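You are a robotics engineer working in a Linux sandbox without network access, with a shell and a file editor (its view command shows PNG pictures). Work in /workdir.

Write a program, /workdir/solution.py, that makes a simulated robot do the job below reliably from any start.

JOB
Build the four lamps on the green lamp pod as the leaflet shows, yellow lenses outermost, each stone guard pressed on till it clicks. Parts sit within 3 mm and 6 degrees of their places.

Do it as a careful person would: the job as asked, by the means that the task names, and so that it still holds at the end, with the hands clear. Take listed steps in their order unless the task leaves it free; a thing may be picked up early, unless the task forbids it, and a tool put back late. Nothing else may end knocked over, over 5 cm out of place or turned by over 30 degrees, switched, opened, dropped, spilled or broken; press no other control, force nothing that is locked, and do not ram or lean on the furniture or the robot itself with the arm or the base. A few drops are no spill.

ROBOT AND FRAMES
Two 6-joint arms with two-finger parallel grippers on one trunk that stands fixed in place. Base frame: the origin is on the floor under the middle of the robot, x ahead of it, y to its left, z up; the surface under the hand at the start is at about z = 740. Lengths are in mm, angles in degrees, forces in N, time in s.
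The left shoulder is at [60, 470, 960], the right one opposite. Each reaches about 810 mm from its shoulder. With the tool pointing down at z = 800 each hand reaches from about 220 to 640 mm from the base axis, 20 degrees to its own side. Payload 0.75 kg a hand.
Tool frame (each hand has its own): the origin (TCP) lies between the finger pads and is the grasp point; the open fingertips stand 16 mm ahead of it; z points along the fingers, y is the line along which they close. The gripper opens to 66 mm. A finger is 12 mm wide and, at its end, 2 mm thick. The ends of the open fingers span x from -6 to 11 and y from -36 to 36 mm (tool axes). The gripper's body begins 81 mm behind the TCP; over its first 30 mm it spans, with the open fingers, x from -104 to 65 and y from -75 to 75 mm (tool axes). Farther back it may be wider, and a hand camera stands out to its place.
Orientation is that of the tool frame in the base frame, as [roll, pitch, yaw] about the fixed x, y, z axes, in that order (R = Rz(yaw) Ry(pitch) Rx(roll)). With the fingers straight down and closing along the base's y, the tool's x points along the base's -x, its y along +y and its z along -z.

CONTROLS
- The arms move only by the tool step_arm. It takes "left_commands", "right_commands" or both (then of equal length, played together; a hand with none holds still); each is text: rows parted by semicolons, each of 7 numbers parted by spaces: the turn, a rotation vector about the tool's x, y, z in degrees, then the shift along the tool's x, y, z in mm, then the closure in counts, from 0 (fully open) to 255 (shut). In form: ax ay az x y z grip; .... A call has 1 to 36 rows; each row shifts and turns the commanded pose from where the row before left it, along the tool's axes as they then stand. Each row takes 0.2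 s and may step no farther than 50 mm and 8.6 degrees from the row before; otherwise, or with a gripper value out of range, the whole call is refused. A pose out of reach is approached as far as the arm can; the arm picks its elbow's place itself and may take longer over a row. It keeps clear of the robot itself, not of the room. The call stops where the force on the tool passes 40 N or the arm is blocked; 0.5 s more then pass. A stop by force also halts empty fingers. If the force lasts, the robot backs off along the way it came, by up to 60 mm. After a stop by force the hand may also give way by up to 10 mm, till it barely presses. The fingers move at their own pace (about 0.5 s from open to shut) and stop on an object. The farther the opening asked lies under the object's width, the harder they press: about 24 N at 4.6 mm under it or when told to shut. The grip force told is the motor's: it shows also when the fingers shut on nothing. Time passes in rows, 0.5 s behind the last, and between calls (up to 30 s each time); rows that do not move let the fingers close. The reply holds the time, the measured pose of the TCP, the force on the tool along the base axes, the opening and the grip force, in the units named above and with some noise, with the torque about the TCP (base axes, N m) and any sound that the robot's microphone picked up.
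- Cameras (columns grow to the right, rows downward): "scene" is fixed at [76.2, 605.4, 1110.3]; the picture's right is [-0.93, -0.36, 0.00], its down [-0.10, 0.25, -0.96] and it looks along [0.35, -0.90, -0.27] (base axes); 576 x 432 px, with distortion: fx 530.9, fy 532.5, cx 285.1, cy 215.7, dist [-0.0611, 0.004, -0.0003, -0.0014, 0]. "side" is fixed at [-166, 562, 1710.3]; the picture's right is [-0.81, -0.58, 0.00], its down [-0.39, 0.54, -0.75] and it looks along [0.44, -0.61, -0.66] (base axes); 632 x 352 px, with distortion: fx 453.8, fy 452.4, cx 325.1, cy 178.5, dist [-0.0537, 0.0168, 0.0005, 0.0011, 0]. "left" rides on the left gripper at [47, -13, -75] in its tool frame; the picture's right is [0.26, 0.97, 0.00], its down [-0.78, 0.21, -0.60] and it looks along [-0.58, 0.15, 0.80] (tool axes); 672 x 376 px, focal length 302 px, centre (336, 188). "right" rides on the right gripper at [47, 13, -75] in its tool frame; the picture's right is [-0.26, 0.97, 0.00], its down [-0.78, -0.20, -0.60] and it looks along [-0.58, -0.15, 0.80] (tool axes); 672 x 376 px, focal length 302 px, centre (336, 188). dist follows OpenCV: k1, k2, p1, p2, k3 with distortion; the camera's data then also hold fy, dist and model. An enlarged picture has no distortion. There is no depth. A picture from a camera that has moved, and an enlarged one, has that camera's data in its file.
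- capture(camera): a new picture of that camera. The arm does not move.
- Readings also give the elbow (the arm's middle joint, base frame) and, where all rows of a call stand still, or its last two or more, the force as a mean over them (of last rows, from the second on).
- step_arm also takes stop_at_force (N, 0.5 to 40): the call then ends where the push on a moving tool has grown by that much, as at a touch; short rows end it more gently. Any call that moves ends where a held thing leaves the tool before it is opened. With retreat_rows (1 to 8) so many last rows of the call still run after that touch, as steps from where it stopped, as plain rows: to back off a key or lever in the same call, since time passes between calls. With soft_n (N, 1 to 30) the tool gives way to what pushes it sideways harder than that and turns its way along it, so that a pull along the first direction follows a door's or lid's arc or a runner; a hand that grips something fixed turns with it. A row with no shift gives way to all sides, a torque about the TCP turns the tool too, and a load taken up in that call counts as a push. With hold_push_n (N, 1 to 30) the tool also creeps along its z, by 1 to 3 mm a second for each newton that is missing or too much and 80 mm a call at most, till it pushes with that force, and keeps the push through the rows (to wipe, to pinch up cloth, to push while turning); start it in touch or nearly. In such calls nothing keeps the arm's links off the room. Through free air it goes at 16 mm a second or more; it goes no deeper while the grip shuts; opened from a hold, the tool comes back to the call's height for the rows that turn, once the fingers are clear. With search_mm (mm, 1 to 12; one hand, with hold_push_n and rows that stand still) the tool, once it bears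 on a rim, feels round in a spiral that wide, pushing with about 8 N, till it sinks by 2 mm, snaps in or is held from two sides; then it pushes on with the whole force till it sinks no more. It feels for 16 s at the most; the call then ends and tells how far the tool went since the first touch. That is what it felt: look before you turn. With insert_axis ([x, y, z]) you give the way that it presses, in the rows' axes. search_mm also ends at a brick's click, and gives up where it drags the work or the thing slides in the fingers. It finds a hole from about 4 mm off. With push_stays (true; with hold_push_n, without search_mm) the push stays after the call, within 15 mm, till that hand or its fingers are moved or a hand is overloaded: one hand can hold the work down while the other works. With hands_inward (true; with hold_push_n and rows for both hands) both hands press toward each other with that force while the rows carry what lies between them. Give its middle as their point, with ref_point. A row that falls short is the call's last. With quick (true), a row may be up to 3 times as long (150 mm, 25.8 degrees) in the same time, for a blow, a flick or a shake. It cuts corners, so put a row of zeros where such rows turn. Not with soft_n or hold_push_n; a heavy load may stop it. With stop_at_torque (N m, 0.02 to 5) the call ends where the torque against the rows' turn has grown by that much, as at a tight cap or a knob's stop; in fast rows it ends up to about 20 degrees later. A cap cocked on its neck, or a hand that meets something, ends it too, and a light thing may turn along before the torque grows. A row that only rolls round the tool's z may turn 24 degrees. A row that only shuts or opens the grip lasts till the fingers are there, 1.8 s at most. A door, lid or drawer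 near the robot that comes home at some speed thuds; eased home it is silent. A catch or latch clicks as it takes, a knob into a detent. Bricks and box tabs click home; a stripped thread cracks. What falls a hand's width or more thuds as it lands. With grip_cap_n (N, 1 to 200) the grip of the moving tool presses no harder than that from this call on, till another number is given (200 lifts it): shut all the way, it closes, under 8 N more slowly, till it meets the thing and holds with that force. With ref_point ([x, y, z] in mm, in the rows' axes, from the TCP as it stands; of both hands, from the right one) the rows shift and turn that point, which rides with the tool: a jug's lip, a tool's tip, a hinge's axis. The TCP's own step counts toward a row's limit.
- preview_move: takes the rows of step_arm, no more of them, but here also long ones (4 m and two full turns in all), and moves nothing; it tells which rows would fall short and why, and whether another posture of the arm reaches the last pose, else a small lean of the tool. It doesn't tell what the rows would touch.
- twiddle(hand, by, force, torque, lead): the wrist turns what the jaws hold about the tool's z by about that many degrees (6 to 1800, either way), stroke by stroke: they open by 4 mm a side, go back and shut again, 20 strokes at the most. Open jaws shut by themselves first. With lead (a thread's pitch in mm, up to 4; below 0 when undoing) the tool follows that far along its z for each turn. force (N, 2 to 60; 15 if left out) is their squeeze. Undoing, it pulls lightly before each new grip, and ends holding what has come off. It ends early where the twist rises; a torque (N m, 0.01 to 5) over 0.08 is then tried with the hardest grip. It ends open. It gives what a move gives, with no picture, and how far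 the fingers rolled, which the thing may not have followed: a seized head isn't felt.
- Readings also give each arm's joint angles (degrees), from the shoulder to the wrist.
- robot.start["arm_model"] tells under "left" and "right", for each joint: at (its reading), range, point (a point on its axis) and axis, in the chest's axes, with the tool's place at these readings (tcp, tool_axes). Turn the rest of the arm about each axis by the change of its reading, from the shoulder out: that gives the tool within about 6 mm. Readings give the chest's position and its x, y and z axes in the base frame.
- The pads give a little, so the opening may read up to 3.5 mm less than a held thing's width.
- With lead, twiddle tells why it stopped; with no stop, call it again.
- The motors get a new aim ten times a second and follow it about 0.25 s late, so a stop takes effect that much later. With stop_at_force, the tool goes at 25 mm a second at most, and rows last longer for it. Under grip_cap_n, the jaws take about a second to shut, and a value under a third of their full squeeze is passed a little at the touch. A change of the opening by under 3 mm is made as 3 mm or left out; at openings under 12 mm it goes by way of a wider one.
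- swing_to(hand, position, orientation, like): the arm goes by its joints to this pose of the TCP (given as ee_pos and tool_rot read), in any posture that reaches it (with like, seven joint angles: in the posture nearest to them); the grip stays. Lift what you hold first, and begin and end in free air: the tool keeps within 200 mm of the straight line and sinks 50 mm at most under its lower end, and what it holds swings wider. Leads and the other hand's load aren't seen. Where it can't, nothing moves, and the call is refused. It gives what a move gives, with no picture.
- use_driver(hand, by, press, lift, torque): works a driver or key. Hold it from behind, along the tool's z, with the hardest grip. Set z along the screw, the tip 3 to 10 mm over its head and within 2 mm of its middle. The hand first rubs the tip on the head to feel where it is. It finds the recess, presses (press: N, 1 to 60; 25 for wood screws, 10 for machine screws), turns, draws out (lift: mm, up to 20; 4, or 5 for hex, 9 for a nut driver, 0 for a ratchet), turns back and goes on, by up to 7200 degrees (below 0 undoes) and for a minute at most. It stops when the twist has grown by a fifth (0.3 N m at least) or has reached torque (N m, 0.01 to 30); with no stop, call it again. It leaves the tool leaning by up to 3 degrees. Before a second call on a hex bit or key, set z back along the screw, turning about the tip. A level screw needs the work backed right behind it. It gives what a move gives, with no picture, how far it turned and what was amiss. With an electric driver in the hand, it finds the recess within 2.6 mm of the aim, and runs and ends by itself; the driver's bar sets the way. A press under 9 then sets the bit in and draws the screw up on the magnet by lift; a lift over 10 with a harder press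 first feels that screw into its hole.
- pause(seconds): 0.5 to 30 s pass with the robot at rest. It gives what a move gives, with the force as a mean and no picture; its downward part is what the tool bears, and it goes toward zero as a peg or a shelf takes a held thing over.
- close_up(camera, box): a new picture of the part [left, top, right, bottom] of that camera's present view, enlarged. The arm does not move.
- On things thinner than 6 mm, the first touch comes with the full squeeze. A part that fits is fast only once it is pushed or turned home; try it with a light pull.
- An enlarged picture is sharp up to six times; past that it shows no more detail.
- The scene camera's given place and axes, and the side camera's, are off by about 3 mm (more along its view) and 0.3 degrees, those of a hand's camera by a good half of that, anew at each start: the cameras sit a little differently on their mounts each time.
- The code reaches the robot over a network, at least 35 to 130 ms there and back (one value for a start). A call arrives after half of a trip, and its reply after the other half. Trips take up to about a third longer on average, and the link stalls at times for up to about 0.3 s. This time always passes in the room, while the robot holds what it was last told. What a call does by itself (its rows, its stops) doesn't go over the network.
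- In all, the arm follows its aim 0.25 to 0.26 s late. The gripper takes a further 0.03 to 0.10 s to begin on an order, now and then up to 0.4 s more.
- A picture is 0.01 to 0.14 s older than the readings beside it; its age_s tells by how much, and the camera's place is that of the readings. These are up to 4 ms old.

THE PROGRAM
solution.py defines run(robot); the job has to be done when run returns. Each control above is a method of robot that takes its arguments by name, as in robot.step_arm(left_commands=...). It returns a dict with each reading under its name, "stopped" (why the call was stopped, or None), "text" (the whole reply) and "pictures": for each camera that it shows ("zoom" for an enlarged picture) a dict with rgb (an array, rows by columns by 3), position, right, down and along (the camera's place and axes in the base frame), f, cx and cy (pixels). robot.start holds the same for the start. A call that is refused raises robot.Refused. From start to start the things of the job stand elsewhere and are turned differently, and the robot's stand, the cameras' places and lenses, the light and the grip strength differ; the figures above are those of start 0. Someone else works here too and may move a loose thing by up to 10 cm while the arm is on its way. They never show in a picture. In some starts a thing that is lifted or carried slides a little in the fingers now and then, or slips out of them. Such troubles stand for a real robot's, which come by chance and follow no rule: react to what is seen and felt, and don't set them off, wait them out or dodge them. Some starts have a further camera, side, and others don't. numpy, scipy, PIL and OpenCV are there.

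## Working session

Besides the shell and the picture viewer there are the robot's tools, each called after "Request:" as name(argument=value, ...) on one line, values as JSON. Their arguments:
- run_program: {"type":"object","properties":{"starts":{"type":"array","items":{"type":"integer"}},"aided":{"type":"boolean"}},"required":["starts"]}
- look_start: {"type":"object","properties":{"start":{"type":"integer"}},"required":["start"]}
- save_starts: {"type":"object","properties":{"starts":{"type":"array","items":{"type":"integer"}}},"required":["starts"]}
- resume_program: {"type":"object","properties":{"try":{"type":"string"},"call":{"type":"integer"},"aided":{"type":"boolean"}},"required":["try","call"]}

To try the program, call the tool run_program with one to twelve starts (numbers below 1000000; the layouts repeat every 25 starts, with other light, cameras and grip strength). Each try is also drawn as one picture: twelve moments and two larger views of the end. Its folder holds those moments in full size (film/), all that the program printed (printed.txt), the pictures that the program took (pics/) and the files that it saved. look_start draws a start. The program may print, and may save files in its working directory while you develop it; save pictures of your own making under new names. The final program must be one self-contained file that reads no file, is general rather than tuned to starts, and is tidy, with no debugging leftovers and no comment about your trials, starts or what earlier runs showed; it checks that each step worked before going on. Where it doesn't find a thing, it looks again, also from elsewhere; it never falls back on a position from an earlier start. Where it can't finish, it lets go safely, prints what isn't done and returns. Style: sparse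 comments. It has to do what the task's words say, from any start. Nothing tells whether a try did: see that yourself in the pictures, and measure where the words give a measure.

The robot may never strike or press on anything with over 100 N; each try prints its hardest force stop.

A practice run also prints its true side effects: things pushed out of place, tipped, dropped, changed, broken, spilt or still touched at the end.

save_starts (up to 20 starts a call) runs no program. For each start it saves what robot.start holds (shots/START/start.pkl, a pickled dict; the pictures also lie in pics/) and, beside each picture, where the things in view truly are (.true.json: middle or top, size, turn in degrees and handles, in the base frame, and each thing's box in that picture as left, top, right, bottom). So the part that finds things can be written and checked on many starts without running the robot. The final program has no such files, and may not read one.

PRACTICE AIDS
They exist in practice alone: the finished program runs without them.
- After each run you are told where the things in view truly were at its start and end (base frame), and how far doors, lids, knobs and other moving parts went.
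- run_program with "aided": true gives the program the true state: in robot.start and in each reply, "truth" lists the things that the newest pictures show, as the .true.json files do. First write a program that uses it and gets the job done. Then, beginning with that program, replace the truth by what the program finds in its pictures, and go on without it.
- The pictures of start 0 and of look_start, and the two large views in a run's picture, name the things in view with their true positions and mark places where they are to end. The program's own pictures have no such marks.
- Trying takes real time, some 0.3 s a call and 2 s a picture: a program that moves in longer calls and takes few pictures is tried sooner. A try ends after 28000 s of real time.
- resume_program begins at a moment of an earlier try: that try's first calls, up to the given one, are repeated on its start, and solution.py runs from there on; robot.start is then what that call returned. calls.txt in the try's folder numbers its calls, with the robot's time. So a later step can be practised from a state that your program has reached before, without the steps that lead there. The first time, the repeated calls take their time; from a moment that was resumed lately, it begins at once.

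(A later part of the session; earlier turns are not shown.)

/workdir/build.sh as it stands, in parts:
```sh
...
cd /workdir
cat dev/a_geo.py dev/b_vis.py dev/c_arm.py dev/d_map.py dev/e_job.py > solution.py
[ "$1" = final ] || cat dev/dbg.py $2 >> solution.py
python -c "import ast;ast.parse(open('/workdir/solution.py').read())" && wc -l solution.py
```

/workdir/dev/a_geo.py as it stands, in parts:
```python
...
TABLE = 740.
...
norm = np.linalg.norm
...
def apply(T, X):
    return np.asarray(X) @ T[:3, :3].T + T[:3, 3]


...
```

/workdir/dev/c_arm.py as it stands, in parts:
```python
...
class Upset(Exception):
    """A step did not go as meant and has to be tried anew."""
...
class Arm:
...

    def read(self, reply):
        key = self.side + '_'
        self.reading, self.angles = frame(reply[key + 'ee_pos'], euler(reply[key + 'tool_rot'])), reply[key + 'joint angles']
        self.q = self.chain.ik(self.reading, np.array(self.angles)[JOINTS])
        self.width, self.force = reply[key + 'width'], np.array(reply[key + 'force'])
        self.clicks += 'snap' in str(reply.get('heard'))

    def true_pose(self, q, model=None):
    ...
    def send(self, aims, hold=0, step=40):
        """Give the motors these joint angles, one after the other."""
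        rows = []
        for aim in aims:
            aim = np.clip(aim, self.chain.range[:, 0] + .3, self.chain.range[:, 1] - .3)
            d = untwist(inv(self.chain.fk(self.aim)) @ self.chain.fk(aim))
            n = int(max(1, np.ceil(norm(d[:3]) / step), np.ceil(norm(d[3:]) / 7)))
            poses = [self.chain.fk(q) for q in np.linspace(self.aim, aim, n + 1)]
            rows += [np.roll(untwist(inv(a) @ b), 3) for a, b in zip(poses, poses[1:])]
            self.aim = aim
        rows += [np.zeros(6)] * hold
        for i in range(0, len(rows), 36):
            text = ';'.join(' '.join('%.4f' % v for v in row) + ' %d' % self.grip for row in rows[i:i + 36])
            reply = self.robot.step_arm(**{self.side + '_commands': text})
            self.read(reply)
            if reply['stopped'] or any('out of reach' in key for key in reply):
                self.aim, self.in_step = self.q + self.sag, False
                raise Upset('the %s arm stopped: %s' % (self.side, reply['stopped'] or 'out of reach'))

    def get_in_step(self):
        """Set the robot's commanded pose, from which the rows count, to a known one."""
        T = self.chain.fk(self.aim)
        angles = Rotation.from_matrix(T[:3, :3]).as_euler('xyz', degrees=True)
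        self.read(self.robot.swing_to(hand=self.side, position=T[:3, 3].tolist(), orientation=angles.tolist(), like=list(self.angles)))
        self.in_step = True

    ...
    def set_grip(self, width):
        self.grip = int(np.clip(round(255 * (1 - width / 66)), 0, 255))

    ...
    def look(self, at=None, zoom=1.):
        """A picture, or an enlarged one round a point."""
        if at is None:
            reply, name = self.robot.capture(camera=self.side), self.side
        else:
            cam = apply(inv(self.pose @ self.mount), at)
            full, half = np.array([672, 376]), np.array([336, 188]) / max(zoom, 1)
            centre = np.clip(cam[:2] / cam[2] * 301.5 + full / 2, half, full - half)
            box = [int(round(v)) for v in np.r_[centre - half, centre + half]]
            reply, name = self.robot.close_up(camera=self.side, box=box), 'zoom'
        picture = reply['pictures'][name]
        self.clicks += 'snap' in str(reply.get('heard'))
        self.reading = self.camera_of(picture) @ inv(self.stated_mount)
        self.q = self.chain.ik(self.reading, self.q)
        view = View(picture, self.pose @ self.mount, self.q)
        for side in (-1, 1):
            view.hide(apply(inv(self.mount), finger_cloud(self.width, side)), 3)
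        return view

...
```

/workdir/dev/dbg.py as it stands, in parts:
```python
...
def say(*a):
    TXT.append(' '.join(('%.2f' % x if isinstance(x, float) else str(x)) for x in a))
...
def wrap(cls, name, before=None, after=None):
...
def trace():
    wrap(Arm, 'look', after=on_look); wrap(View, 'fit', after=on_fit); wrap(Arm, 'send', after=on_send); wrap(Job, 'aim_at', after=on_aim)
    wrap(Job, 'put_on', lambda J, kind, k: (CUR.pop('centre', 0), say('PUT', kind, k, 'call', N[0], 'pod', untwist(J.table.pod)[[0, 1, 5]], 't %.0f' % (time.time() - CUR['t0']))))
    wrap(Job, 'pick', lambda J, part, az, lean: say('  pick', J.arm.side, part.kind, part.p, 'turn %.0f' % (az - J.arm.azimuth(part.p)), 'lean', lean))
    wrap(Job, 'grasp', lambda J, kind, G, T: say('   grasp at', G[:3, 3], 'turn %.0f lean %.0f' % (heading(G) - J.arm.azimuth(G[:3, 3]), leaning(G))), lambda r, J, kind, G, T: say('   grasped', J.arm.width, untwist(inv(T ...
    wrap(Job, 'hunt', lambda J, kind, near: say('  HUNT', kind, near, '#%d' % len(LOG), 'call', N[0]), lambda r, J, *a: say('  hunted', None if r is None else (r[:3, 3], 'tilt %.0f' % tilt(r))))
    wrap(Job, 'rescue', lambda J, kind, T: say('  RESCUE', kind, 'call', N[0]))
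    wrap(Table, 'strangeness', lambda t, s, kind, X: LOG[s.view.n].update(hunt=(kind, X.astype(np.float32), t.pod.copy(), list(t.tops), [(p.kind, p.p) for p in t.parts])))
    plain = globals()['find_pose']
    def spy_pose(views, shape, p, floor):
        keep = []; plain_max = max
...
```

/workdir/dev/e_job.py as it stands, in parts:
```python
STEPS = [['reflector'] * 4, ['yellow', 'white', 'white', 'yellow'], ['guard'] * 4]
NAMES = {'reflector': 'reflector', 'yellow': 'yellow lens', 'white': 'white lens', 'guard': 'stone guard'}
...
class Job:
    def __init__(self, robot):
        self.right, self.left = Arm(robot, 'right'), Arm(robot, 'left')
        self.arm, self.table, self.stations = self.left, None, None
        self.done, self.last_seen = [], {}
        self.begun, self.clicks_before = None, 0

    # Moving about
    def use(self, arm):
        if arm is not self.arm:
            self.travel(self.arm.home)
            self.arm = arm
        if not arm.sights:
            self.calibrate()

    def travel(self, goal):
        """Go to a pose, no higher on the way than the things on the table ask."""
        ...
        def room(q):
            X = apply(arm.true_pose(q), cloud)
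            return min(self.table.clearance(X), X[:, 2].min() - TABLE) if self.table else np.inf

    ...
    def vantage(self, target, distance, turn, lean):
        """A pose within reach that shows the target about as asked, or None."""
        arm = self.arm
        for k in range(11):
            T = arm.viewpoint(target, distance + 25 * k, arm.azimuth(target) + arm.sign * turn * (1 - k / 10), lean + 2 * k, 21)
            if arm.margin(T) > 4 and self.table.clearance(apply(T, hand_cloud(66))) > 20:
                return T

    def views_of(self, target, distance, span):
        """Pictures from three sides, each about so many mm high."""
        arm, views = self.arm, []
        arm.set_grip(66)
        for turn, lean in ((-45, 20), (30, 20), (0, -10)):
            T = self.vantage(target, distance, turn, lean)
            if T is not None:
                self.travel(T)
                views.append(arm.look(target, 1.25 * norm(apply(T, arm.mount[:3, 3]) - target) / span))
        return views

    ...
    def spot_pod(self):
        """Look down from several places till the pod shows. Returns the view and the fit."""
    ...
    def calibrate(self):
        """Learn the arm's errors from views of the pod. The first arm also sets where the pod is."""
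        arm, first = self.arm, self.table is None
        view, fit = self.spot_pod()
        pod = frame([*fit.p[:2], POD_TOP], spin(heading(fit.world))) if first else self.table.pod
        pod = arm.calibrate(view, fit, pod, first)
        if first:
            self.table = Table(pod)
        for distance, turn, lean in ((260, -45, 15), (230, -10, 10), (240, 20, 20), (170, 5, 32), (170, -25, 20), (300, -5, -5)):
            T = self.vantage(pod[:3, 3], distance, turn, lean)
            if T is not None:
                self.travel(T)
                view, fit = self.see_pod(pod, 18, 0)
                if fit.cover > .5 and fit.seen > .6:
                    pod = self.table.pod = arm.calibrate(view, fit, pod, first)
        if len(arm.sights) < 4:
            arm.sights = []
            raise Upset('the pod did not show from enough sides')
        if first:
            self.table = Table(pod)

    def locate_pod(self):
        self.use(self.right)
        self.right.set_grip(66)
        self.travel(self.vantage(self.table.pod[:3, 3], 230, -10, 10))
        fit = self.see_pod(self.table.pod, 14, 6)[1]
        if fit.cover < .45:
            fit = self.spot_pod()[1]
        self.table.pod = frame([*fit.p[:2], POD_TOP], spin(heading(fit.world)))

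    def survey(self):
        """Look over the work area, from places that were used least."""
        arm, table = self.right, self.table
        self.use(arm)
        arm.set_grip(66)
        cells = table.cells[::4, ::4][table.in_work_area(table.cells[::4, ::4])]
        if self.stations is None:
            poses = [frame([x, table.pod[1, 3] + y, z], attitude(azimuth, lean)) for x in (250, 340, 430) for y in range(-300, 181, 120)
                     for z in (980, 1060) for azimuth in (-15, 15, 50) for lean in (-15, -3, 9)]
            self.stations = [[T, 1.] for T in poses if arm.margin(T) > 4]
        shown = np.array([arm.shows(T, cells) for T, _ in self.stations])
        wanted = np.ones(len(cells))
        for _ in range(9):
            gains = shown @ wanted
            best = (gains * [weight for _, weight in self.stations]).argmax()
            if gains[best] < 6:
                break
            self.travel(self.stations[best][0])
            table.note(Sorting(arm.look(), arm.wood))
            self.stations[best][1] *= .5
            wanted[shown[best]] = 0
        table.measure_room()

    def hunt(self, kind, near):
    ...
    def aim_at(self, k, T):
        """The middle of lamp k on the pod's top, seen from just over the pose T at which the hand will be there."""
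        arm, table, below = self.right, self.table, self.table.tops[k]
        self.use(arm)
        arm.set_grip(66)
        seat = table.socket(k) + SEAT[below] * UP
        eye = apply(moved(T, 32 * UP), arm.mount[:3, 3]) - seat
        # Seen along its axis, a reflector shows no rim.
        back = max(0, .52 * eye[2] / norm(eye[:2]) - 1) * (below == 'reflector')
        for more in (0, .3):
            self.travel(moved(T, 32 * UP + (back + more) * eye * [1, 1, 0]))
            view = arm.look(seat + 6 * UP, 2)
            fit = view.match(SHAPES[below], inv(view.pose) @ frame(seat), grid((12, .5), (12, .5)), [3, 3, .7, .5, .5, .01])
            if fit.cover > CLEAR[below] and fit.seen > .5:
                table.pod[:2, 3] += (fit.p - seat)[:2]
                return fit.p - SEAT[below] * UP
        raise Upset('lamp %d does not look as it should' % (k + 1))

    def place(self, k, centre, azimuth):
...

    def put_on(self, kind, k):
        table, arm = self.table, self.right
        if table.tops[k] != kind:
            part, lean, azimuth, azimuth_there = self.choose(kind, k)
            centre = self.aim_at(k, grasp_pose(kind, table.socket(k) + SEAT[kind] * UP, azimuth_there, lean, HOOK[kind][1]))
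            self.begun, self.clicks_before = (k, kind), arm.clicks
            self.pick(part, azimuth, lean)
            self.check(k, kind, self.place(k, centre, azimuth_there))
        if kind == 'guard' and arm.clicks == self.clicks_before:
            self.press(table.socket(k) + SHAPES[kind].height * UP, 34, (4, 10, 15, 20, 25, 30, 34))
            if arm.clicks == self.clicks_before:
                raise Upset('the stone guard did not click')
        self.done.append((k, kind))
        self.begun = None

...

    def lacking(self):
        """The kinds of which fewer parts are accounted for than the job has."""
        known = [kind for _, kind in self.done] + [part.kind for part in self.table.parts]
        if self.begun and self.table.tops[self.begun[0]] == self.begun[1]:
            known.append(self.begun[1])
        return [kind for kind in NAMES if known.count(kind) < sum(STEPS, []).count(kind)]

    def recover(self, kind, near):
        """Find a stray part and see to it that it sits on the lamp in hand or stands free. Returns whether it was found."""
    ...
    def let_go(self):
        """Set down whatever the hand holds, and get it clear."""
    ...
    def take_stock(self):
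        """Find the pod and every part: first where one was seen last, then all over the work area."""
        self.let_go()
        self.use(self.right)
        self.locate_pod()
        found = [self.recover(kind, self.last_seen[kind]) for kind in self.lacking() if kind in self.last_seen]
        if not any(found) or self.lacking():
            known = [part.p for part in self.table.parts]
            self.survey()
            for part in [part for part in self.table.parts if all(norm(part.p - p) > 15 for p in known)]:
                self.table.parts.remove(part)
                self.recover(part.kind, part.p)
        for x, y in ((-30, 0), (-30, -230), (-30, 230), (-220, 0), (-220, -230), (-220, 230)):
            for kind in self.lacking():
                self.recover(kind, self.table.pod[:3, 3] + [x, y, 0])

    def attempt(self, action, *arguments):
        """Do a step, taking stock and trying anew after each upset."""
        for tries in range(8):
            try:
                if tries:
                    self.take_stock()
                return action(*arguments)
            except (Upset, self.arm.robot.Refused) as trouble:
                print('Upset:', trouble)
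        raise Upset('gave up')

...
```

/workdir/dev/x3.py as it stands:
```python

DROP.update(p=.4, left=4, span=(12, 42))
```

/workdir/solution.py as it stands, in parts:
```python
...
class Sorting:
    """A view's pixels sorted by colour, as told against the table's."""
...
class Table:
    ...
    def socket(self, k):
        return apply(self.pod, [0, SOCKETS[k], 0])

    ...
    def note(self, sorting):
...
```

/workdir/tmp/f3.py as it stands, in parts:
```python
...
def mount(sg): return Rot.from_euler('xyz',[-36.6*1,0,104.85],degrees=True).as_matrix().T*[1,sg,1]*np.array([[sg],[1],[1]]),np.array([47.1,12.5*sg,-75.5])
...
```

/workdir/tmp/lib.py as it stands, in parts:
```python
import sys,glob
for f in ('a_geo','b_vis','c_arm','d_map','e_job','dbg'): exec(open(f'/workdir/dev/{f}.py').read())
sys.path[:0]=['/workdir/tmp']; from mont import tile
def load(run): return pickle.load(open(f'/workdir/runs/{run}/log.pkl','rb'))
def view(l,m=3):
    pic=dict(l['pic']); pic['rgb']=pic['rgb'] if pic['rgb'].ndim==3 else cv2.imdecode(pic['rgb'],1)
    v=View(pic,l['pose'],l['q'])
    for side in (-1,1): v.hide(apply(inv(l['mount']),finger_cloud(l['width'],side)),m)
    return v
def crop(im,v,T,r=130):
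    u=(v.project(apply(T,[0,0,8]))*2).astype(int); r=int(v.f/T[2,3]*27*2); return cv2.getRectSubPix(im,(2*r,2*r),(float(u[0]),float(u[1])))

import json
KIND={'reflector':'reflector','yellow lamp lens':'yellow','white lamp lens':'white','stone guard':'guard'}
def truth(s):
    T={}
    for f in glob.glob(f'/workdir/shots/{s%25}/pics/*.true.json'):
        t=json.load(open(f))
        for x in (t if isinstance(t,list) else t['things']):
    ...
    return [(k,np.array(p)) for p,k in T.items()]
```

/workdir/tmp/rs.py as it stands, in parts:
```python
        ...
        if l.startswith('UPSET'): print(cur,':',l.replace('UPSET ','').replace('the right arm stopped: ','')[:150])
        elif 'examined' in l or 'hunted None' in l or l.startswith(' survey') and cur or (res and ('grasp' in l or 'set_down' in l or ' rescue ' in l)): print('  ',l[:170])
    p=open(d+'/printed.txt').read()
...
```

Request:
run_program(starts=[10,13], aided=true)

```text
start 10: the program ran to its end; ended at 1255 s after 458 calls; force stops 1, the hardest at 40 N; side effects: none; picture: runs/029_start10/film.png
truly, at the start (base frame, mm): reflector middle [254.0, -85.0, 746.0], turned -88.0 degrees; yellow lamp lens middle [423.0, -262.0, 746.0], turned -149.0 degrees; reflector middle [327.0, -48.0, 746.0], turned 7.0 degrees; white lamp lens middle [509.0, -376.0, 746.0], turned -9.0 degrees; reflector middle [277.0, 52.0, 746.0], turned 124.0 degrees; white lamp lens middle [434.0, -130.0, 746.0], turned -25.0 degrees; reflector middle [384.0, 41.0, 746.0], turned 164.0 degrees; yellow lamp lens middle [363.0, -148.0, 746.0], turned -104.0 degrees; stone guard middle [449.0, 0.0, 750.0], turned -179.0 degrees; stone guard middle [298.0, -166.0, 750.0], turned 73.0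 degrees; stone guard middle [468.0, -486.0, 750.0], turned 33.0 degrees; stone guard middle [401.0, -338.0, 750.0], turned 101.0 degrees; red terminal middle [417.0, 145.0, 767.0], turned -90.0 degrees; black terminal middle [463.0, 145.0, 767.0], turned -90.0 degrees; terminal board middle [462.0, 145.0, 746.0], turned -90.0 degrees; cell link middle [509.0, 145.0, 766.0], turned -90.0 degrees
truly, at the end (base frame, mm): reflector middle [254.0, -85.0, 746.0], turned -88.0 degrees; yellow lamp lens middle [423.0, -262.0, 746.0], turned -149.0 degrees; reflector middle [395.0, -99.0, 746.0], turned -166.0 degrees; white lamp lens middle [509.0, -376.0, 746.0], turned -9.0 degrees; reflector middle [277.0, 52.0, 746.0], turned 124.0 degrees; white lamp lens middle [295.0, -291.0, 757.0], turned -54.0 degrees; reflector middle [384.0, 41.0, 746.0], turned 164.0 degrees; yellow lamp lens middle [287.0, -297.0, 757.0], turned 125.0 degrees; stone guard middle [449.0, 0.0, 750.0], turned -179.0 degrees; stone guard middle [313.0, -177.0, 750.0], turned 77.0 degrees; stone guard middle [468.0, -486.0, 750.0], turned 33.0 degrees; stone guard middle [401.0, -338.0, 750.0], turned 101.0 degrees; lamp pod middle [515.0, -160.0, 755.0], turned -90.0 degrees; green cell middle [405.0, 407.0, 759.0], turned -90.0 degrees; cell strap middle [325.0, 340.0, 749.0], turned -90.0 degrees; green cell middle [405.0, 361.0, 759.0], turned -90.0 degrees

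start 13: the program ran to its end; ended at 2119 s after 774 calls; force stops 0; side effects: none; picture: runs/029_start13/film.png
truly, at the start (base frame, mm): reflector middle [376.0, 21.0, 746.0], turned 98.0 degrees; yellow lamp lens middle [471.0, -245.0, 746.0], turned -149.0 degrees; reflector middle [395.0, -127.0, 746.0], turned -68.0 degrees; white lamp lens middle [311.0, -159.0, 746.0], turned 69.0 degrees; reflector middle [474.0, 21.0, 746.0], turned -146.0 degrees; white lamp lens middle [465.0, -160.0, 746.0], turned 125.0 degrees; reflector middle [402.0, 115.0, 746.0], turned -40.0 degrees; yellow lamp lens middle [545.0, -4.0, 746.0], turned -35.0 degrees; stone guard middle [412.0, -338.0, 750.0], turned -66.0 degrees; stone guard middle [370.0, -472.0, 750.0], turned 40.0 degrees; stone guard middle [464.0, -69.0, 750.0], turned -175.0 degrees; stone guard middle [555.0, -471.0, 750.0], turned 82.0 degrees; red terminal middle [467.0, 145.0, 767.0], turned -90.0 degrees; black terminal middle [513.0, 145.0, 767.0], turned -90.0 degrees; green cell middle [455.0, 227.0, 759.0], turned -90.0 degrees; terminal board middle [512.0, 145.0, 746.0], turned -90.0 degrees
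truly, at the end (base frame, mm):
```

```bash
cd /workdir && python tmp/rs.py 029 | grep -v "^    #\|grasped" | cut -c1-160 | sed 's/examined //; s/cover//; s/merit//' | head -130; grep -h "!!" runs/029_start10/log.txt | cut -c1-250 | head
```

```text
== 029_start10 snaps 0 pod moved [0, 0, 0] END call 458 t 797
    #18 3 [ 366 -139 754 ] -> OK [ 368 -140 746] tilt 0  0.97  1.77 true [ 363 -148 746] 0
    grasp at [ 363 -132 752] turn 59 lean -42
    set_down [ 303 -276 767 ] turn 81 lean 50 tilt 92
    #25 3 [ 301 -266 758] -> OK [ 303 -264 760] tilt 88  0.85  1.65 true [ 295 -272 758] 90
    grasp at [ 297 -257 768] turn 77 lean -28
    set_down [ 303 -276 757] turn 81 lean 52 tilt 168
    #32 3 [ 298 -268 754 ] -> OK [ 299 -268 748] tilt 179  0.99  2.09 true [ 291 -276 746] 180
yellow 0 : (none) now righting
    #38 3 [ 298 -268 754 ] -> OK [ 299 -269 748] tilt 180  0.98  2.10 true [ 291 -276 746] 180
    grasp at [ 306 -263 753 ] turn 0 lean -42
    set_down [ 303 -276 765] turn 81 lean 50 tilt 88
    #45 3 [ 281 -247 754 ] -> OK [ 282 -242 748] tilt 180  0.98  2.06 true [ 275 -250 746] 180
yellow 0 : the stray yellow lens does not show call 136
    #52 3 [ 299 -162 758 ] -> OK [ 304 -158 750] tilt 0  0.92  2.28 true [ 298 -166 750] 0
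    grasp at [ 306 -150 756 ] turn 20 lean -42
    set_down [ 324 -175 770] turn 81 lean 50 tilt 92
    #59 3 [ 316 -170 758 ] -> OK [ 317 -169 761] tilt 89  0.73  1.79 true [ 311 -177 761] 90
    grasp at [ 311 -163 768] turn 78 lean -28
    set_down [ 324 -176 765] turn 81 lean 52 tilt 169
    #66 3 [ 308 -174 762 ] -> OK [ 317 -167 750] tilt 179  0.85  1.94 true
guard 0 : (none) now righting
    #72 3 [ 308 -174 762 ] -> OK [ 318 -167 750] tilt 179  0.85  1.94 true
    grasp at [ 320 -159 756] turn 20 lean -42
    set_down [ 324 -176 771] turn 81 lean 52 tilt 87
    #79 3 [ 317 -172 758 ] -> OK [ 317 -170 761] tilt 90  0.89  2.33 true [ 311 -178 761] 90
    grasp at [ 311 -165 768] turn 79 lean -28
    set_down [ 324 -176 763] turn 81 lean 52 tilt 10
    #86 3 [ 318 -172 754 ] -> OK [ 319 -169 750] tilt 0  0.91  2.30 true [ 313 -177 750] 0
    #92 3 [ 437 -124 754 ] -> OK [ 438 -122 745] tilt 0  1.00  1.80 true [ 434 -130 746] 0
    grasp at [ 432 -114 752] turn 79 lean -42
    set_down [ 303 -296 767] turn 81 lean 52 tilt 94
    #99 3 [ 294 -277 762 ] -> OK [ 296 -283 761] tilt 90  0.88  1.79 true [ 288 -290 758] 90
    grasp at [ 291 -275 769] turn 77 lean -28
    set_down [ 302 -317 757] turn 81 lean 52 tilt 170
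    !! call 323 ['set_down'] {'stopped': 'stopped in row 3 (right hand): the force on the tool passed its limit at 40 N (the readings are from after the stop); 
white 0 : stopped in row 3 (right hand): the force on the tool passed its limit at 40 N (the readings are from after the stop); the commanded pose is now the me
    set_down [ 306 -285 766] turn 0 lean -30 tilt 88
    #106 3 [329 -43 758 ] -> OK [330 -41 746] tilt 0  0.77  2.49 true [327 -48 746] 0
    grasp at [339 -48 752] turn -89 lean -42
    set_down [393 -86 763] turn -81 lean 52 tilt 94
    #113 3 [398 -89 758 ] -> OK [396 -91 753] tilt 90  0.60  1.52 true [392 -99 755] 90
    grasp at [403 -97 758 ] turn -74 lean -35
    set_down [393 -86 757] turn -81 lean 52 tilt 176
    #120 3 [391 -84 754 ] -> OK [393 -85 743] tilt 179  0.79  2.37 true [388 -93 746] 180
reflector 0 : (none) now righting
    #126 3 [391 -84 754 ] -> OK [393 -85 743] tilt 178  0.76  2.32 true [388 -93 746] 180
    grasp at [384 -81 754] turn 89 lean -42
    set_down [393 -86 766] turn -81 lean 52 tilt 87
    #133 3 [402 -94 762 ] -> OK [400 -94 754] tilt 90  0.66  1.63 true [ 396 -102 755] 90
    grasp at [ 408 -101 761] turn -80 lean -35
    set_down [393 -86 757] turn -81 lean 52 tilt 3
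    #140 3 [399 -90 754 ] -> OK [400 -91 746] tilt 1  0.76  2.44 true [395 -99 746] 0
== 029_start13 snaps 0 pod moved [0, 0, 0] END call 774 t 1358
    #18 3 [ 478 -249 746 ] -> OK [ 475 -245 746] tilt 0  0.99  1.79 true [ 471 -245 746] 0
    grasp at [ 480 -253 754] turn -89 lean -42
    set_down [ 335 -276 766] turn -81 lean 52 tilt 94
    #25 3 [ 331 -263 754 ] -> OK [ 329 -262 748] tilt 180  0.99  2.20 true [ 325 -261 746] 180
yellow 0 : (none) now righting
    #31 3 [ 331 -263 750 ] -> OK [ 329 -262 748] tilt 180  0.99  2.18 true [ 325 -261 746] 180
    grasp at [ 338 -255 755] turn 0 lean -42
    set_down [333 -58 768] turn -81 lean 50 tilt 88
    #38 3 [357 -70 754 ] -> OK [360 -68 748] tilt 180  0.98  2.19 true [356 -67 746] 180
    grasp at [354 -60 754] turn 79 lean -42
    set_down [333 -58 768] turn -81 lean 50 tilt 88
    #45 3 [356 -76 754 ] -> OK [361 -77 748] tilt 180  0.98  2.17 true [356 -75 746] 180
    grasp at [354 -68 754] turn 79 lean -42
    set_down [333 -58 768 ] turn -81 lean 50 tilt 88
    #52 3 [364 -70 750 ] -> OK [365 -71 748 ] tilt 180  0.99  2.14 true [361 -70 746] 180
    grasp at [359 -63 754] turn 79 lean -42
    set_down [333 -58 768] turn -81 lean 50 tilt 88
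    #59 3 [360 -73 754 ] -> OK [363 -71 748] tilt 180  0.99  2.18 true
    grasp at [357 -63 754] turn 79 lean -42
    set_down [333 -58 768] turn -81 lean 50 tilt 88
    #66 3 [360 -72 754 ] -> OK [363 -72 748] tilt 180  0.99  2.20 true [359 -70 746] 180
    grasp at [357 -64 754] turn 79 lean -42
    set_down [ 335 -276 767] turn -81 lean 52 tilt 86
yellow 0 : the yellow lens could not be set upright call 219
    #73 3 [ 416 -338 758 ] -> OK [ 416 -338 751] tilt 0  0.88  2.18 true
    grasp at [ 426 -336 758] turn -10 lean -42
    set_down [ 362 -267 769] turn 81 lean 50 tilt 92
    #80 3 [ 353 -267 758 ] -> OK [ 359 -262 762] tilt 90  0.70  1.81 true
    grasp at [ 356 -254 769] turn 79 lean -35
    set_down [ 363 -267 761] turn 81 lean 52 tilt 177
    #87 3 [ 359 -256 758 ] -> OK [ 362 -262 751] tilt 179  0.86  2.03 true
guard 0 : (none) now righting
    #93 3 [ 359 -256 758 ] -> OK [ 362 -262 751] tilt 179  0.86  2.02 true
    grasp at [ 370 -256 758] turn -0 lean -42
    set_down [ 362 -267 770] turn 81 lean 50 tilt 88
    #100 3 [ 358 -263 758 ] -> OK [ 362 -258 761] tilt 90  0.89  2.39 true
    grasp at [ 359 -250 769] turn 79 lean -35
    set_down [ 363 -267 761] turn 81 lean 52 tilt 2
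    #107 3 [ 357 -261 758 ] -> OK [ 359 -263 751] tilt 0  0.89  2.33 true
    #113 3 [ 315 -164 754 ] -> OK [ 315 -160 748] tilt 0  0.99  1.79 true
    grasp at [ 318 -150 755] turn 29 lean -42
    set_down [ 461 -328 768] turn 81 lean 50 tilt 92
    #120 3 [ 455 -312 762 ] -> OK [ 456 -315 760] tilt 90  0.79  1.72 true
    grasp at [ 456 -306 767] turn 77 lean -35
    set_down [ 461 -328 757] turn 81 lean 52 tilt 176
    #127 3 [ 457 -319 758 ] -> OK [ 458 -320 747] tilt 180  0.99  2.25 true
white 0 : (none) now righting
    #133 3 [ 457 -319 758 ] -> OK [ 458 -320 747] tilt 180  0.99  2.25 true
    grasp at [ 468 -325 754 ] turn -49 lean -42
    set_down [ 461 -328 766] turn 81 lean 50 tilt 88
    #140 3 [ 454 -301 754 ] -> OK [ 453 -299 747] tilt 180  1.00  2.25 true
    grasp at [ 463 -304 754] turn -59 lean -42
    set_down [ 461 -328 766] turn 81 lean 50 tilt 88
    #147 3 [ 455 -320 762 ] -> OK [ 459 -318 759] tilt 90  0.86  1.79 true
    grasp at [ 458 -309 768 ] turn 78 lean -35
    set_down [ 461 -328 757] turn 81 lean 52 tilt 3
    #154 3 [ 458 -321 754 ] -> OK [ 459 -321 747] tilt 0  1.00  1.80 true
    #160 3 [ 399 -127 758 ] -> OK [ 399 -128 748] tilt 1  0.81  2.56 true
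    grasp at [ 394 -120 755] turn 79 lean -42
    set_down [ 334 -137 765] turn -81 lean 50 tilt 93
    #167 3 [ 342 -138 762 ] -> OK [ 341 -139 756] tilt 90  0.69  1.61 true
    grasp at [ 337 -137 767] turn -81 lean 42
    set_down [ 333 -133 755] turn 79 lean -40 tilt 172
    #174 3 [ 343 -141 754 ] -> OK [ 340 -141 749 ] tilt 1  0.82  2.60 true
    grasp at [ 350 -140 754] turn -49 lean -42
    set_down [ 364 -147 763] turn 81 lean 52 tilt 94
    #181 3 [ 360 -137 762 ] -> OK [ 362 -137 756] tilt 90  0.77  1.74 true
    grasp at [ 357 -129 765] turn 79 lean -35
    set_down [ 364 -147 758] turn 81 lean 52 tilt 177
reflector 0 : (none) now righting
    #188 3 [ 359 -140 758 ] -> OK [ 361 -141 746] tilt 179  0.86  2.50 true
    grasp at [ 358 -131 755] turn 59 lean -42
    set_down [ 364 -147 765] turn 81 lean 52 tilt 86
    #195 3 [ 362 -138 762 ] -> OK [ 361 -137 756] tilt 90  0.68  1.78 true
    grasp at [ 364 -141 767 ] turn 78 lean 42
    set_down [ 333 -133 754] turn 79 lean -40 tilt 8
   !! call 323 ['set_down'] {'stopped': 'stopped in row 3 (right hand): the force on the tool passed its limit at 40 N (the readings are from after the stop); the commanded pose is now the measured one', 'stopped in row 3 (right hand)': 'the force on
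```

```bash
cd /workdir && grep -B4 -A2 "does not show" runs/029_start10/log.txt | cut -c1-170; python tmp/s5.py 029_start10 48 41 29
```

```text
   examined #45 3 [ 281.2 -247.5  754. ] -> OK [ 282.9 -242.5  748.4] tilt 180 cover 0.98 merit 2.06 true [ 275. -250.  746.] 180
  hunted (array([ 282.8, -242.6,  754.4]), 'tilt 180')
  RESCUE yellow call 134
   #48 rescue yellow [ 279.3 -226.5  749.8] tilt 179.5 cov 0.00 0.90
UPSET the stray yellow lens does not show call 136
PUT guard 0 call 138 pod [ 520.3 -150.4    0.8]
  HUNT guard [ 301.5 -160.2  739.3] #49 call 138
```

View /workdir/tmp/a.png

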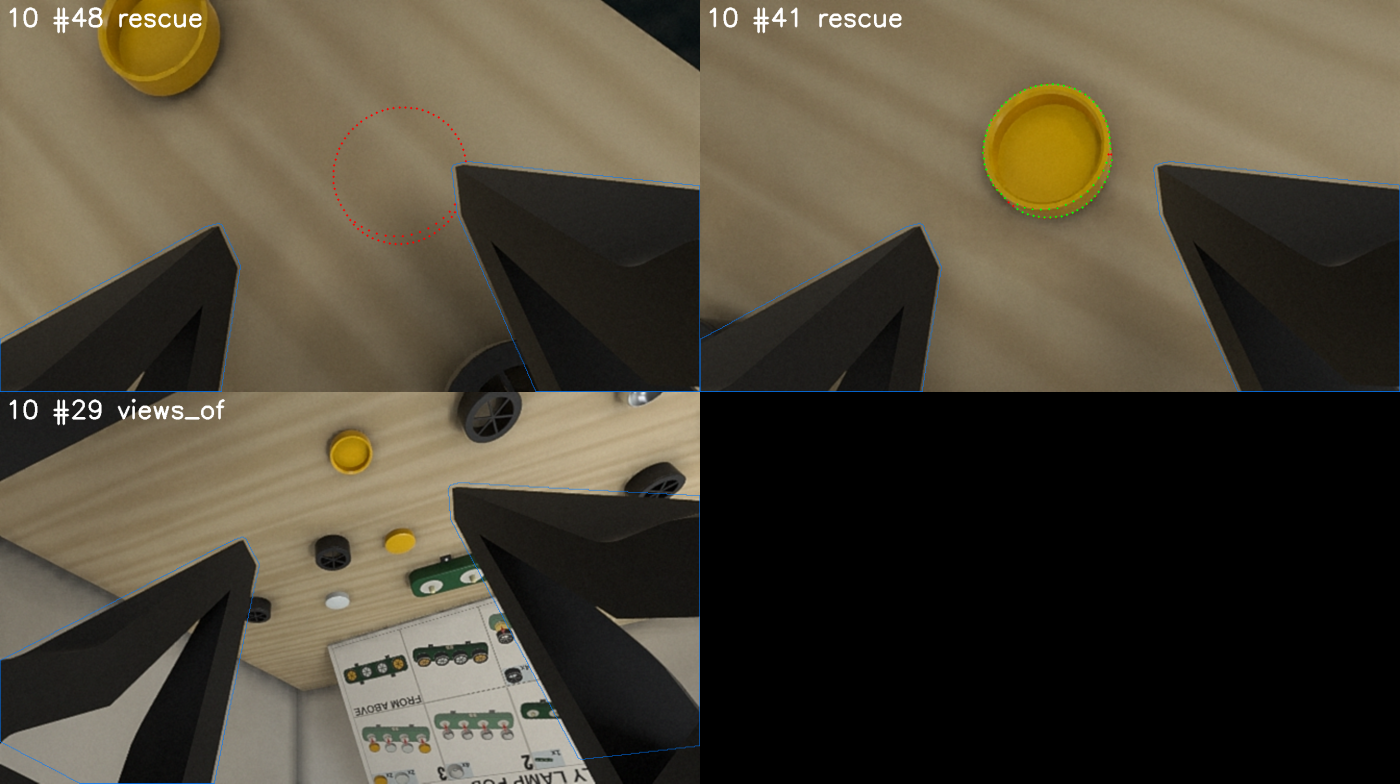

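```bash
cd /workdir && python - <<'E'
p='dev/e_job.py'; s=open(p).read()
def rep(a,b):
    global s
    assert s.count(a)==1,(s.count(a),a); s=s.replace(a,b)
rep('''        self.done, self.last_seen = [], {}
        self.begun, self.clicks_before = None, 0
''','''        self.calibrated, self.done, self.last_seen, self.doubts = [], [], {}, []
        self.begun, self.clicks_before, self.upsets = None, 0, 0
''')
rep('''        if not arm.sights:
            self.calibrate()
''','''        if arm not in self.calibrated:
            self.calibrate()
            self.calibrated.append(arm)
''')
rep("X[:, 2].min() - TABLE) if self.table else np.inf","X[:, 2].min() - TABLE - 20) if self.table else np.inf")
rep('''            T = self.vantage(target, distance, turn, lean)
            if T is not None:
                self.travel(T)
                views.append(arm.look(target, 1.25 * norm(apply(T, arm.mount[:3, 3]) - target) / span))
''','''            with suppress(Upset):
                self.travel(self.vantage(target, distance, turn, lean))
                views.append(arm.look(target, 1.25 * norm(apply(arm.pose, arm.mount[:3, 3]) - target) / span))
''')
rep('''        arm, first = self.arm, self.table is None
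        view, fit = self.spot_pod()
''','''        arm, first = self.arm, not self.calibrated
        arm.sights = []
        view, fit = self.spot_pod()
''')
rep('''            T = self.vantage(pod[:3, 3], distance, turn, lean)
            if T is not None:
                self.travel(T)
''','''            with suppress(Upset):
                self.travel(self.vantage(pod[:3, 3], distance, turn, lean))
''')
rep('''            arm.sights = []
            raise Upset('the pod did not show''','''            raise Upset('the pod did not show''')
rep('''        arm, table = self.right, self.table
        self.use(arm)
        arm.set_grip(66)
        cells =''','''        self.use(self.right)
        arm, table = self.arm, self.table
        arm.set_grip(66)
        cells =''')
rep('''            self.travel(self.stations[best][0])
            table.note(Sorting(arm.look(), arm.wood))
            self.stations[best][1] *= .5
''','''            self.stations[best][1] *= .5
            self.travel(self.stations[best][0])
            table.note(Sorting(arm.look(), arm.wood))
''')
rep('''        raise Upset('lamp %d does not look as it should' % (k + 1))
''','''        self.doubt(k)
        raise Upset('lamp %d does not look as it should' % (k + 1))
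''')
rep('''    def put_on(self, kind, k):
        table, arm = self.table, self.right
''','''    def todo(self):
        return [(k, kinds[k]) for kinds in STEPS for k in (3, 2, 1, 0) if (k, kinds[k]) not in self.done]

    def put_on_next(self):
        table, arm, (k, kind) = self.table, self.right, self.todo()[0]
        if k == 3 and self.done:
            self.locate_pod()
''')
rep('''    def lacking(self):''','''    def doubt(self, k):
        """If lamp k looks wrong once more, count its last part as astray."""
        step = k, self.table.tops[k]
        if step in self.doubts and step in self.done:
            self.done.remove(step)
            self.table.tops[k] = 'socket' if step[1] == 'reflector' else 'reflector'
            self.begun, self.last_seen[step[1]] = step, self.table.socket(k)
        self.doubts.append(step)

    def lacking(self):''')
rep('''            for part in [part for part in self.table.parts if all(norm(part.p - p) > 15 for p in known)]:
                self.table.parts.remove(part)
                self.recover(part.kind, part.p)
''','''            for part in self.table.parts[:]:
                if part.kind in self.last_seen and all(norm(part.p - p) > 15 for p in known):
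                    self.table.parts.remove(part)
                    self.recover(part.kind, part.p)
''')
rep('''        self.let_go()
        self.use(self.right)
        self.locate_pod()
''','''        self.let_go()
        self.locate_pod()
''')
a=s.index('    def attempt(')
s=s[:a]+'''    def attempt(self, action):
        """Do a step, taking stock and trying anew after each upset. Returns whether it got done."""
        for tries in range(min(8, 30 - self.upsets)):
            try:
                if tries:
                    self.take_stock()
                action()
                return True
            except Upset as trouble:
                print('Upset:', trouble)
                self.upsets += 1
        return False

    def build(self):
        going = self.attempt(self.survey)
        if going and self.lacking():
            going = self.attempt(self.take_stock)
        while going and self.todo():
            going = self.attempt(self.put_on_next)
        return going and self.attempt(self.locate_pod)

    def withdraw(self):
        for _ in range(3):
            with suppress(Upset):
                self.let_go()
                self.travel(self.arm.home)
                return True
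        return False


def run(robot):
    job = Job(robot)
    built, clear = job.build(), job.withdraw()
    for k, kind in job.todo():
        print('Not done: the %s on lamp %d from the right.' % (NAMES[kind], k + 1))
    if not built:
        print('Not done: the last look over the finished pod.')
    if not clear:
        print('Not done: taking the hand clear.')
    if built and clear:
        print('All four lamps are built, and each stone guard has clicked.')
'''
open(p,'w').write(s)

p='dev/c_arm.py'; s=open(p).read()
rep('''    def read(self, reply):
        key = self.side + '_'
''','''    def ask(self, control, **arguments):
        try:
            reply = getattr(self.robot, control)(**arguments)
        except self.robot.Refused as refusal:
            self.lose_step('%s was refused: %s' % (control, refusal))
        self.clicks += 'snap' in str(reply.get('heard'))
        return reply

    def lose_step(self, why):
        self.aim, self.in_step = self.q + self.sag, False
        raise Upset(why)

    def read(self, reply):
        key = self.side + '_'
''')
rep('''        self.width, self.force = reply[key + 'width'], np.array(reply[key + 'force'])
        self.clicks += 'snap' in str(reply.get('heard'))
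''','''        self.width = reply[key + 'width']
''')
rep('''self.robot.step_arm(**{''','''self.ask('step_arm', **{''')
rep('''                self.aim, self.in_step = self.q + self.sag, False
                raise Upset('the %s arm stopped''','''                self.lose_step('the %s arm stopped''')
rep("self.robot.swing_to(hand","self.ask('swing_to', hand")
rep("self.robot.capture(camera","self.ask('capture', camera")
rep("self.robot.close_up(camera","self.ask('close_up', camera")
rep('''        picture = reply['pictures'][name]
        self.clicks += 'snap' in str(reply.get('heard'))
''','''        picture = reply['pictures'][name]
''')
open(p,'w').write(s)

p='dev/a_geo.py'; s=open(p).read()
s="from contextlib import suppress\n\n"+s
open(p,'w').write(s)

p='dev/dbg.py'; s=open(p).read()
rep("wrap(Job, 'put_on', lambda J, kind, k: (CUR.pop('centre', 0), say('PUT', kind, k,","wrap(Arm, 'read', lambda A, r: setattr(A, 'force', np.array(r[A.side + '_force'])))\n    wrap(Job, 'put_on_next', lambda J: (CUR.pop('centre', 0), say('PUT', *J.todo()[0][::-1],")
open(p,'w').write(s)
E
echo "
DROP.update(p=.5, left=4, span=(12, 42), kinds=('yellow', 'white', 'guard'))" > dev/x3.py && cat dev/inject.py dev/x3.py > tmp/extra.py && ./build.sh x tmp/extra.py && python -m pyflakes solution.py 2>&1 | head
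```

```text
1622 solution.py
python3.13: No module named pyflakes
```

Request:
run_program(starts=[1,2,4,12], aided=true)

```text
start 1: the program ran to its end; ended at 1301 s after 607 calls; force stops 0; side effects: none; picture: runs/030_start1/film.png
truly, at the start (base frame, mm): reflector middle [457.0, 48.0, 746.0], turned 140.0 degrees; yellow lamp lens middle [240.0, 20.0, 746.0], turned 155.0 degrees; reflector middle [413.0, -17.0, 746.0], turned 20.0 degrees; white lamp lens middle [354.0, -473.0, 746.0], turned 163.0 degrees; reflector middle [344.0, 1.0, 746.0], turned -83.0 degrees; white lamp lens middle [214.0, -244.0, 746.0], turned 48.0 degrees; reflector middle [260.0, 93.0, 746.0], turned -140.0 degrees; yellow lamp lens middle [256.0, -72.0, 746.0], turned -59.0 degrees; stone guard middle [487.0, -457.0, 750.0], turned -55.0 degrees; stone guard middle [380.0, -85.0, 750.0], turned 14.0 degrees; stone guard middle [279.0, -269.0, 750.0], turned -177.0 degrees; stone guard middle [316.0, -188.0, 750.0], turned 173.0 degrees; red terminal middle [367.0, 145.0, 767.0], turned -90.0 degrees; black terminal middle [413.0, 145.0, 767.0], turned -90.0 degrees; cell link middle [459.0, 145.0, 766.0], turned -90.0 degrees; terminal board middle [412.0, 145.0, 746.0], turned -90.0 degrees
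truly, at the end (base frame, mm): reflector middle [473.0, -221.0, 766.0], turned 118.0 degrees; yellow lamp lens middle [473.0, -221.0, 772.0], turned 145.0 degrees; reflector middle [472.0, -114.0, 766.0], turned 14.0 degrees; white lamp lens middle [471.0, -113.0, 772.0], turned 46.0 degrees; reflector middle [471.0, -60.0, 766.0], turned -96.0 degrees; white lamp lens middle [472.0, -167.0, 772.0], turned 80.0 degrees; reflector middle [472.0, -168.0, 766.0], turned 141.0 degrees; yellow lamp lens middle [471.0, -59.0, 772.0], turned -90.0 degrees; stone guard middle [472.0, -167.0, 771.0], turned -20.0 degrees; stone guard middle [473.0, -221.0, 771.0], turned -2.0 degrees; stone guard middle [471.0, -59.0, 771.0], turned -178.0 degrees; stone guard middle [471.0, -113.0, 771.0], turned 160.0 degrees; green cell middle [355.0, 453.0, 759.0], turned -90.0 degrees; green cell middle [355.0, 407.0, 759.0], turned -90.0 degrees; green cell middle [355.0, 361.0, 759.0], turned -90.0 degrees; cell strap middle [275.0, 340.0, 749.0], turned -90.0 degrees
Upset: the right arm stopped: injected drop in place/travel
Upset: the right arm stopped: injected drop in put_aside/set_down
Upset: the right arm stopped: injected drop in set_down/travel
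Upset: the right arm stopped: injected drop in put_aside/set_down
All four lamps are built, and each stone guard has clicked.

start 2: the program ran to its end; ended at 1420 s after 691 calls; force stops 0; side effects: none; picture: runs/030_start2/film.png
truly, at the start (base frame, mm): reflector middle [334.0, 81.0, 746.0], turned 88.0 degrees; yellow lamp lens middle [222.0, -32.0, 746.0], turned 25.0 degrees; reflector middle [390.0, -318.0, 746.0], turned 174.0 degrees; white lamp lens middle [475.0, 6.0, 746.0], turned -86.0 degrees; reflector middle [214.0, 69.0, 746.0], turned -83.0 degrees; white lamp lens middle [444.0, 70.0, 746.0], turned 138.0 degrees; reflector middle [330.0, -256.0, 746.0], turned 159.0 degrees; yellow lamp lens middle [373.0, 18.0, 746.0], turned -97.0 degrees; stone guard middle [442.0, -384.0, 750.0], turned -13.0 degrees; stone guard middle [295.0, -85.0, 750.0], turned 147.0 degrees; stone guard middle [346.0, -171.0, 750.0], turned -12.0 degrees; stone guard middle [356.0, -386.0, 750.0], turned -75.0 degrees; red terminal middle [367.0, 145.0, 767.0], turned -90.0 degrees; black terminal middle [413.0, 145.0, 767.0], turned -90.0 degrees; cell link middle [459.0, 145.0, 766.0], turned -90.0 degrees; terminal board middle [412.0, 145.0, 746.0], turned -90.0 degrees
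truly, at the end (base frame, mm): reflector middle [481.0, -180.0, 766.0], turned 86.0 degrees; yellow lamp lens middle [487.0, -234.0, 772.0], turned 5.0 degrees; reflector middle [472.0, -72.0, 766.0], turned -161.0 degrees; white lamp lens middle [477.0, -127.0, 772.0], turned -90.0 degrees; reflector middle [486.0, -234.0, 766.0], turned -64.0 degrees; white lamp lens middle [481.0, -180.0, 772.0], turned 52.0 degrees; reflector middle [476.0, -126.0, 766.0], turned 166.0 degrees; yellow lamp lens middle [471.0, -73.0, 772.0], turned -107.0 degrees; stone guard middle [472.0, -73.0, 771.0], turned 14.0 degrees; stone guard middle [482.0, -180.0, 771.0], turned 121.0 degrees; stone guard middle [477.0, -127.0, 771.0], turned -8.0 degrees; stone guard middle [487.0, -234.0, 771.0], turned -65.0 degrees; green cell middle [355.0, 453.0, 759.0], turned -90.0 degrees; green cell middle [355.0, 407.0, 759.0], turned -90.0 degrees; cell link middle [357.0, 535.0, 766.0], turned -90.0 degrees; green cell middle [355.0, 361.0, 759.0], turned -90.0 degrees
Upset: no reflector was found within reach
Upset: the right arm stopped: injected drop in put_on_next/place
Upset: the right arm stopped: injected drop in put_aside/set_down
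Upset: the right arm stopped: injected drop in put_on_next/place
Upset: the right arm stopped: injected drop in put_on_next/place
Upset: the grip on the yellow lens missed
All four lamps are built, and each stone guard has clicked.

start 4: the program ran to its end; ended at 1385 s after 691 calls; force stops 0; side effects: none; picture: runs/030_start4/film.png
truly, at the start (base frame, mm): reflector middle [382.0, 39.0, 746.0], turned 91.0 degrees; yellow lamp lens middle [503.0, -363.0, 746.0], turned 85.0 degrees; reflector middle [336.0, -185.0, 746.0], turned 91.0 degrees; white lamp lens middle [254.0, -165.0, 746.0], turned -104.0 degrees; reflector middle [313.0, 82.0, 746.0], turned -53.0 degrees; white lamp lens middle [351.0, -41.0, 746.0], turned -151.0 degrees; reflector middle [357.0, -390.0, 746.0], turned -179.0 degrees; yellow lamp lens middle [436.0, -6.0, 746.0], turned 171.0 degrees; stone guard middle [406.0, -134.0, 750.0], turned -66.0 degrees; stone guard middle [374.0, -303.0, 750.0], turned -12.0 degrees; stone guard middle [436.0, -224.0, 750.0], turned 84.0 degrees; stone guard middle [300.0, -413.0, 750.0], turned -94.0 degrees; red terminal middle [417.0, 145.0, 767.0], turned -90.0 degrees; black terminal middle [463.0, 145.0, 767.0], turned -90.0 degrees; lamp pod middle [515.0, -160.0, 755.0], turned -90.0 degrees; terminal board middle [462.0, 145.0, 746.0], turned -90.0 degrees
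truly, at the end (base frame, mm): reflector middle [522.0, -173.0, 766.0], turned 65.0 degrees; yellow lamp lens middle [521.0, -65.0, 772.0], turned 112.0 degrees; reflector middle [521.0, -65.0, 766.0], turned 85.0 degrees; white lamp lens middle [522.0, -173.0, 772.0], turned -127.0 degrees; reflector middle [523.0, -227.0, 766.0], turned -87.0 degrees; white lamp lens middle [521.0, -119.0, 772.0], turned 154.0 degrees; reflector middle [521.0, -119.0, 766.0], turned -151.0 degrees; yellow lamp lens middle [523.0, -227.0, 772.0], turned 153.0 degrees; stone guard middle [523.0, -227.0, 771.0], turned -86.0 degrees; stone guard middle [521.0, -65.0, 771.0], turned -1.0 degrees; stone guard middle [521.0, -119.0, 771.0], turned 41.0 degrees; stone guard middle [522.0, -173.0, 771.0], turned -74.0 degrees; green cell middle [405.0, 453.0, 759.0], turned -90.0 degrees; green cell middle [405.0, 407.0, 759.0], turned -90.0 degrees; cell strap middle [325.0, 340.0, 749.0], turned -90.0 degrees; cell link middle [407.0, 535.0, 766.0], turned -90.0 degrees
Upset: the right arm stopped: injected drop in put_on_next/place
Upset: the right arm stopped: injected drop in put_on_next/place
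Upset: the right arm stopped: injected drop in place/travel
Upset: the stone guard is not where it was
Upset: the right arm stopped: injected drop in put_on_next/place
All four lamps are built, and each stone guard has clicked.

start 12: the program ran to its end; ended at 802 s after 346 calls; force stops 0; side effects: none; picture: runs/030_start12/film.png
truly, at the start (base frame, mm): reflector middle [434.0, 77.0, 746.0], turned -42.0 degrees; yellow lamp lens middle [650.0, -336.0, 746.0], turned -93.0 degrees; reflector middle [468.0, -116.0, 746.0], turned 29.0 degrees; white lamp lens middle [577.0, -239.0, 746.0], turned -38.0 degrees; reflector middle [473.0, -249.0, 746.0], turned 37.0 degrees; white lamp lens middle [467.0, -59.0, 746.0], turned -4.0 degrees; reflector middle [520.0, -178.0, 746.0], turned 51.0 degrees; yellow lamp lens middle [604.0, 41.0, 746.0], turned 4.0 degrees; stone guard middle [583.0, -87.0, 750.0], turned 153.0 degrees; stone guard middle [397.0, -221.0, 750.0], turned -100.0 degrees; stone guard middle [469.0, -365.0, 750.0], turned -58.0 degrees; stone guard middle [561.0, -351.0, 750.0], turned 143.0 degrees; lamp pod middle [665.0, -160.0, 755.0], turned -90.0 degrees; red terminal middle [567.0, 145.0, 767.0], turned -90.0 degrees
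truly, at the end (base frame, mm): reflector middle [671.0, -73.0, 766.0], turned -95.0 degrees; yellow lamp lens middle [670.0, -73.0, 772.0], turned -71.0 degrees; reflector middle [670.0, -181.0, 766.0], turned 11.0 degrees; white lamp lens middle [670.0, -127.0, 772.0], turned -27.0 degrees; reflector middle [670.0, -235.0, 766.0], turned 29.0 degrees; white lamp lens middle [670.0, -180.0, 772.0], turned -77.0 degrees; reflector middle [670.0, -127.0, 766.0], turned 12.0 degrees; yellow lamp lens middle [624.0, -5.0, 746.0], turned 2.0 degrees; stone guard middle [583.0, -87.0, 750.0], turned 153.0 degrees; stone guard middle [397.0, -221.0, 750.0], turned -100.0 degrees; stone guard middle [469.0, -365.0, 750.0], turned -58.0 degrees; stone guard middle [561.0, -351.0, 750.0], turned 143.0 degrees; cell strap middle [475.0, 340.0, 749.0], turned -90.0 degrees; green cell middle [555.0, 453.0, 759.0], turned -90.0 degrees; green cell middle [555.0, 407.0, 759.0], turned -90.0 degrees; green cell middle [555.0, 361.0, 759.0], turned -90.0 degrees
Upset: the right arm stopped: injected drop in place/travel
Upset: the yellow lens is not where it was
Upset: the stray yellow lens is out of reach
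Upset: the stray yellow lens is out of reach
Upset: the stray yellow lens is out of reach
Upset: the stray yellow lens is out of reach
Upset: the stray yellow lens is out of reach
Upset: the stray yellow lens is out of reach
Upset: the stray yellow lens is out of reach
Not done: the yellow lens on lamp 1 from the right.
Not done: the stone guard on lamp 4 from the right.
Not done: the stone guard on lamp 3 from the right.
Not done: the stone guard on lamp 2 from the right.
Not done: the stone guard on lamp 1 from the right.
Not done: the last look over the finished pod.
```

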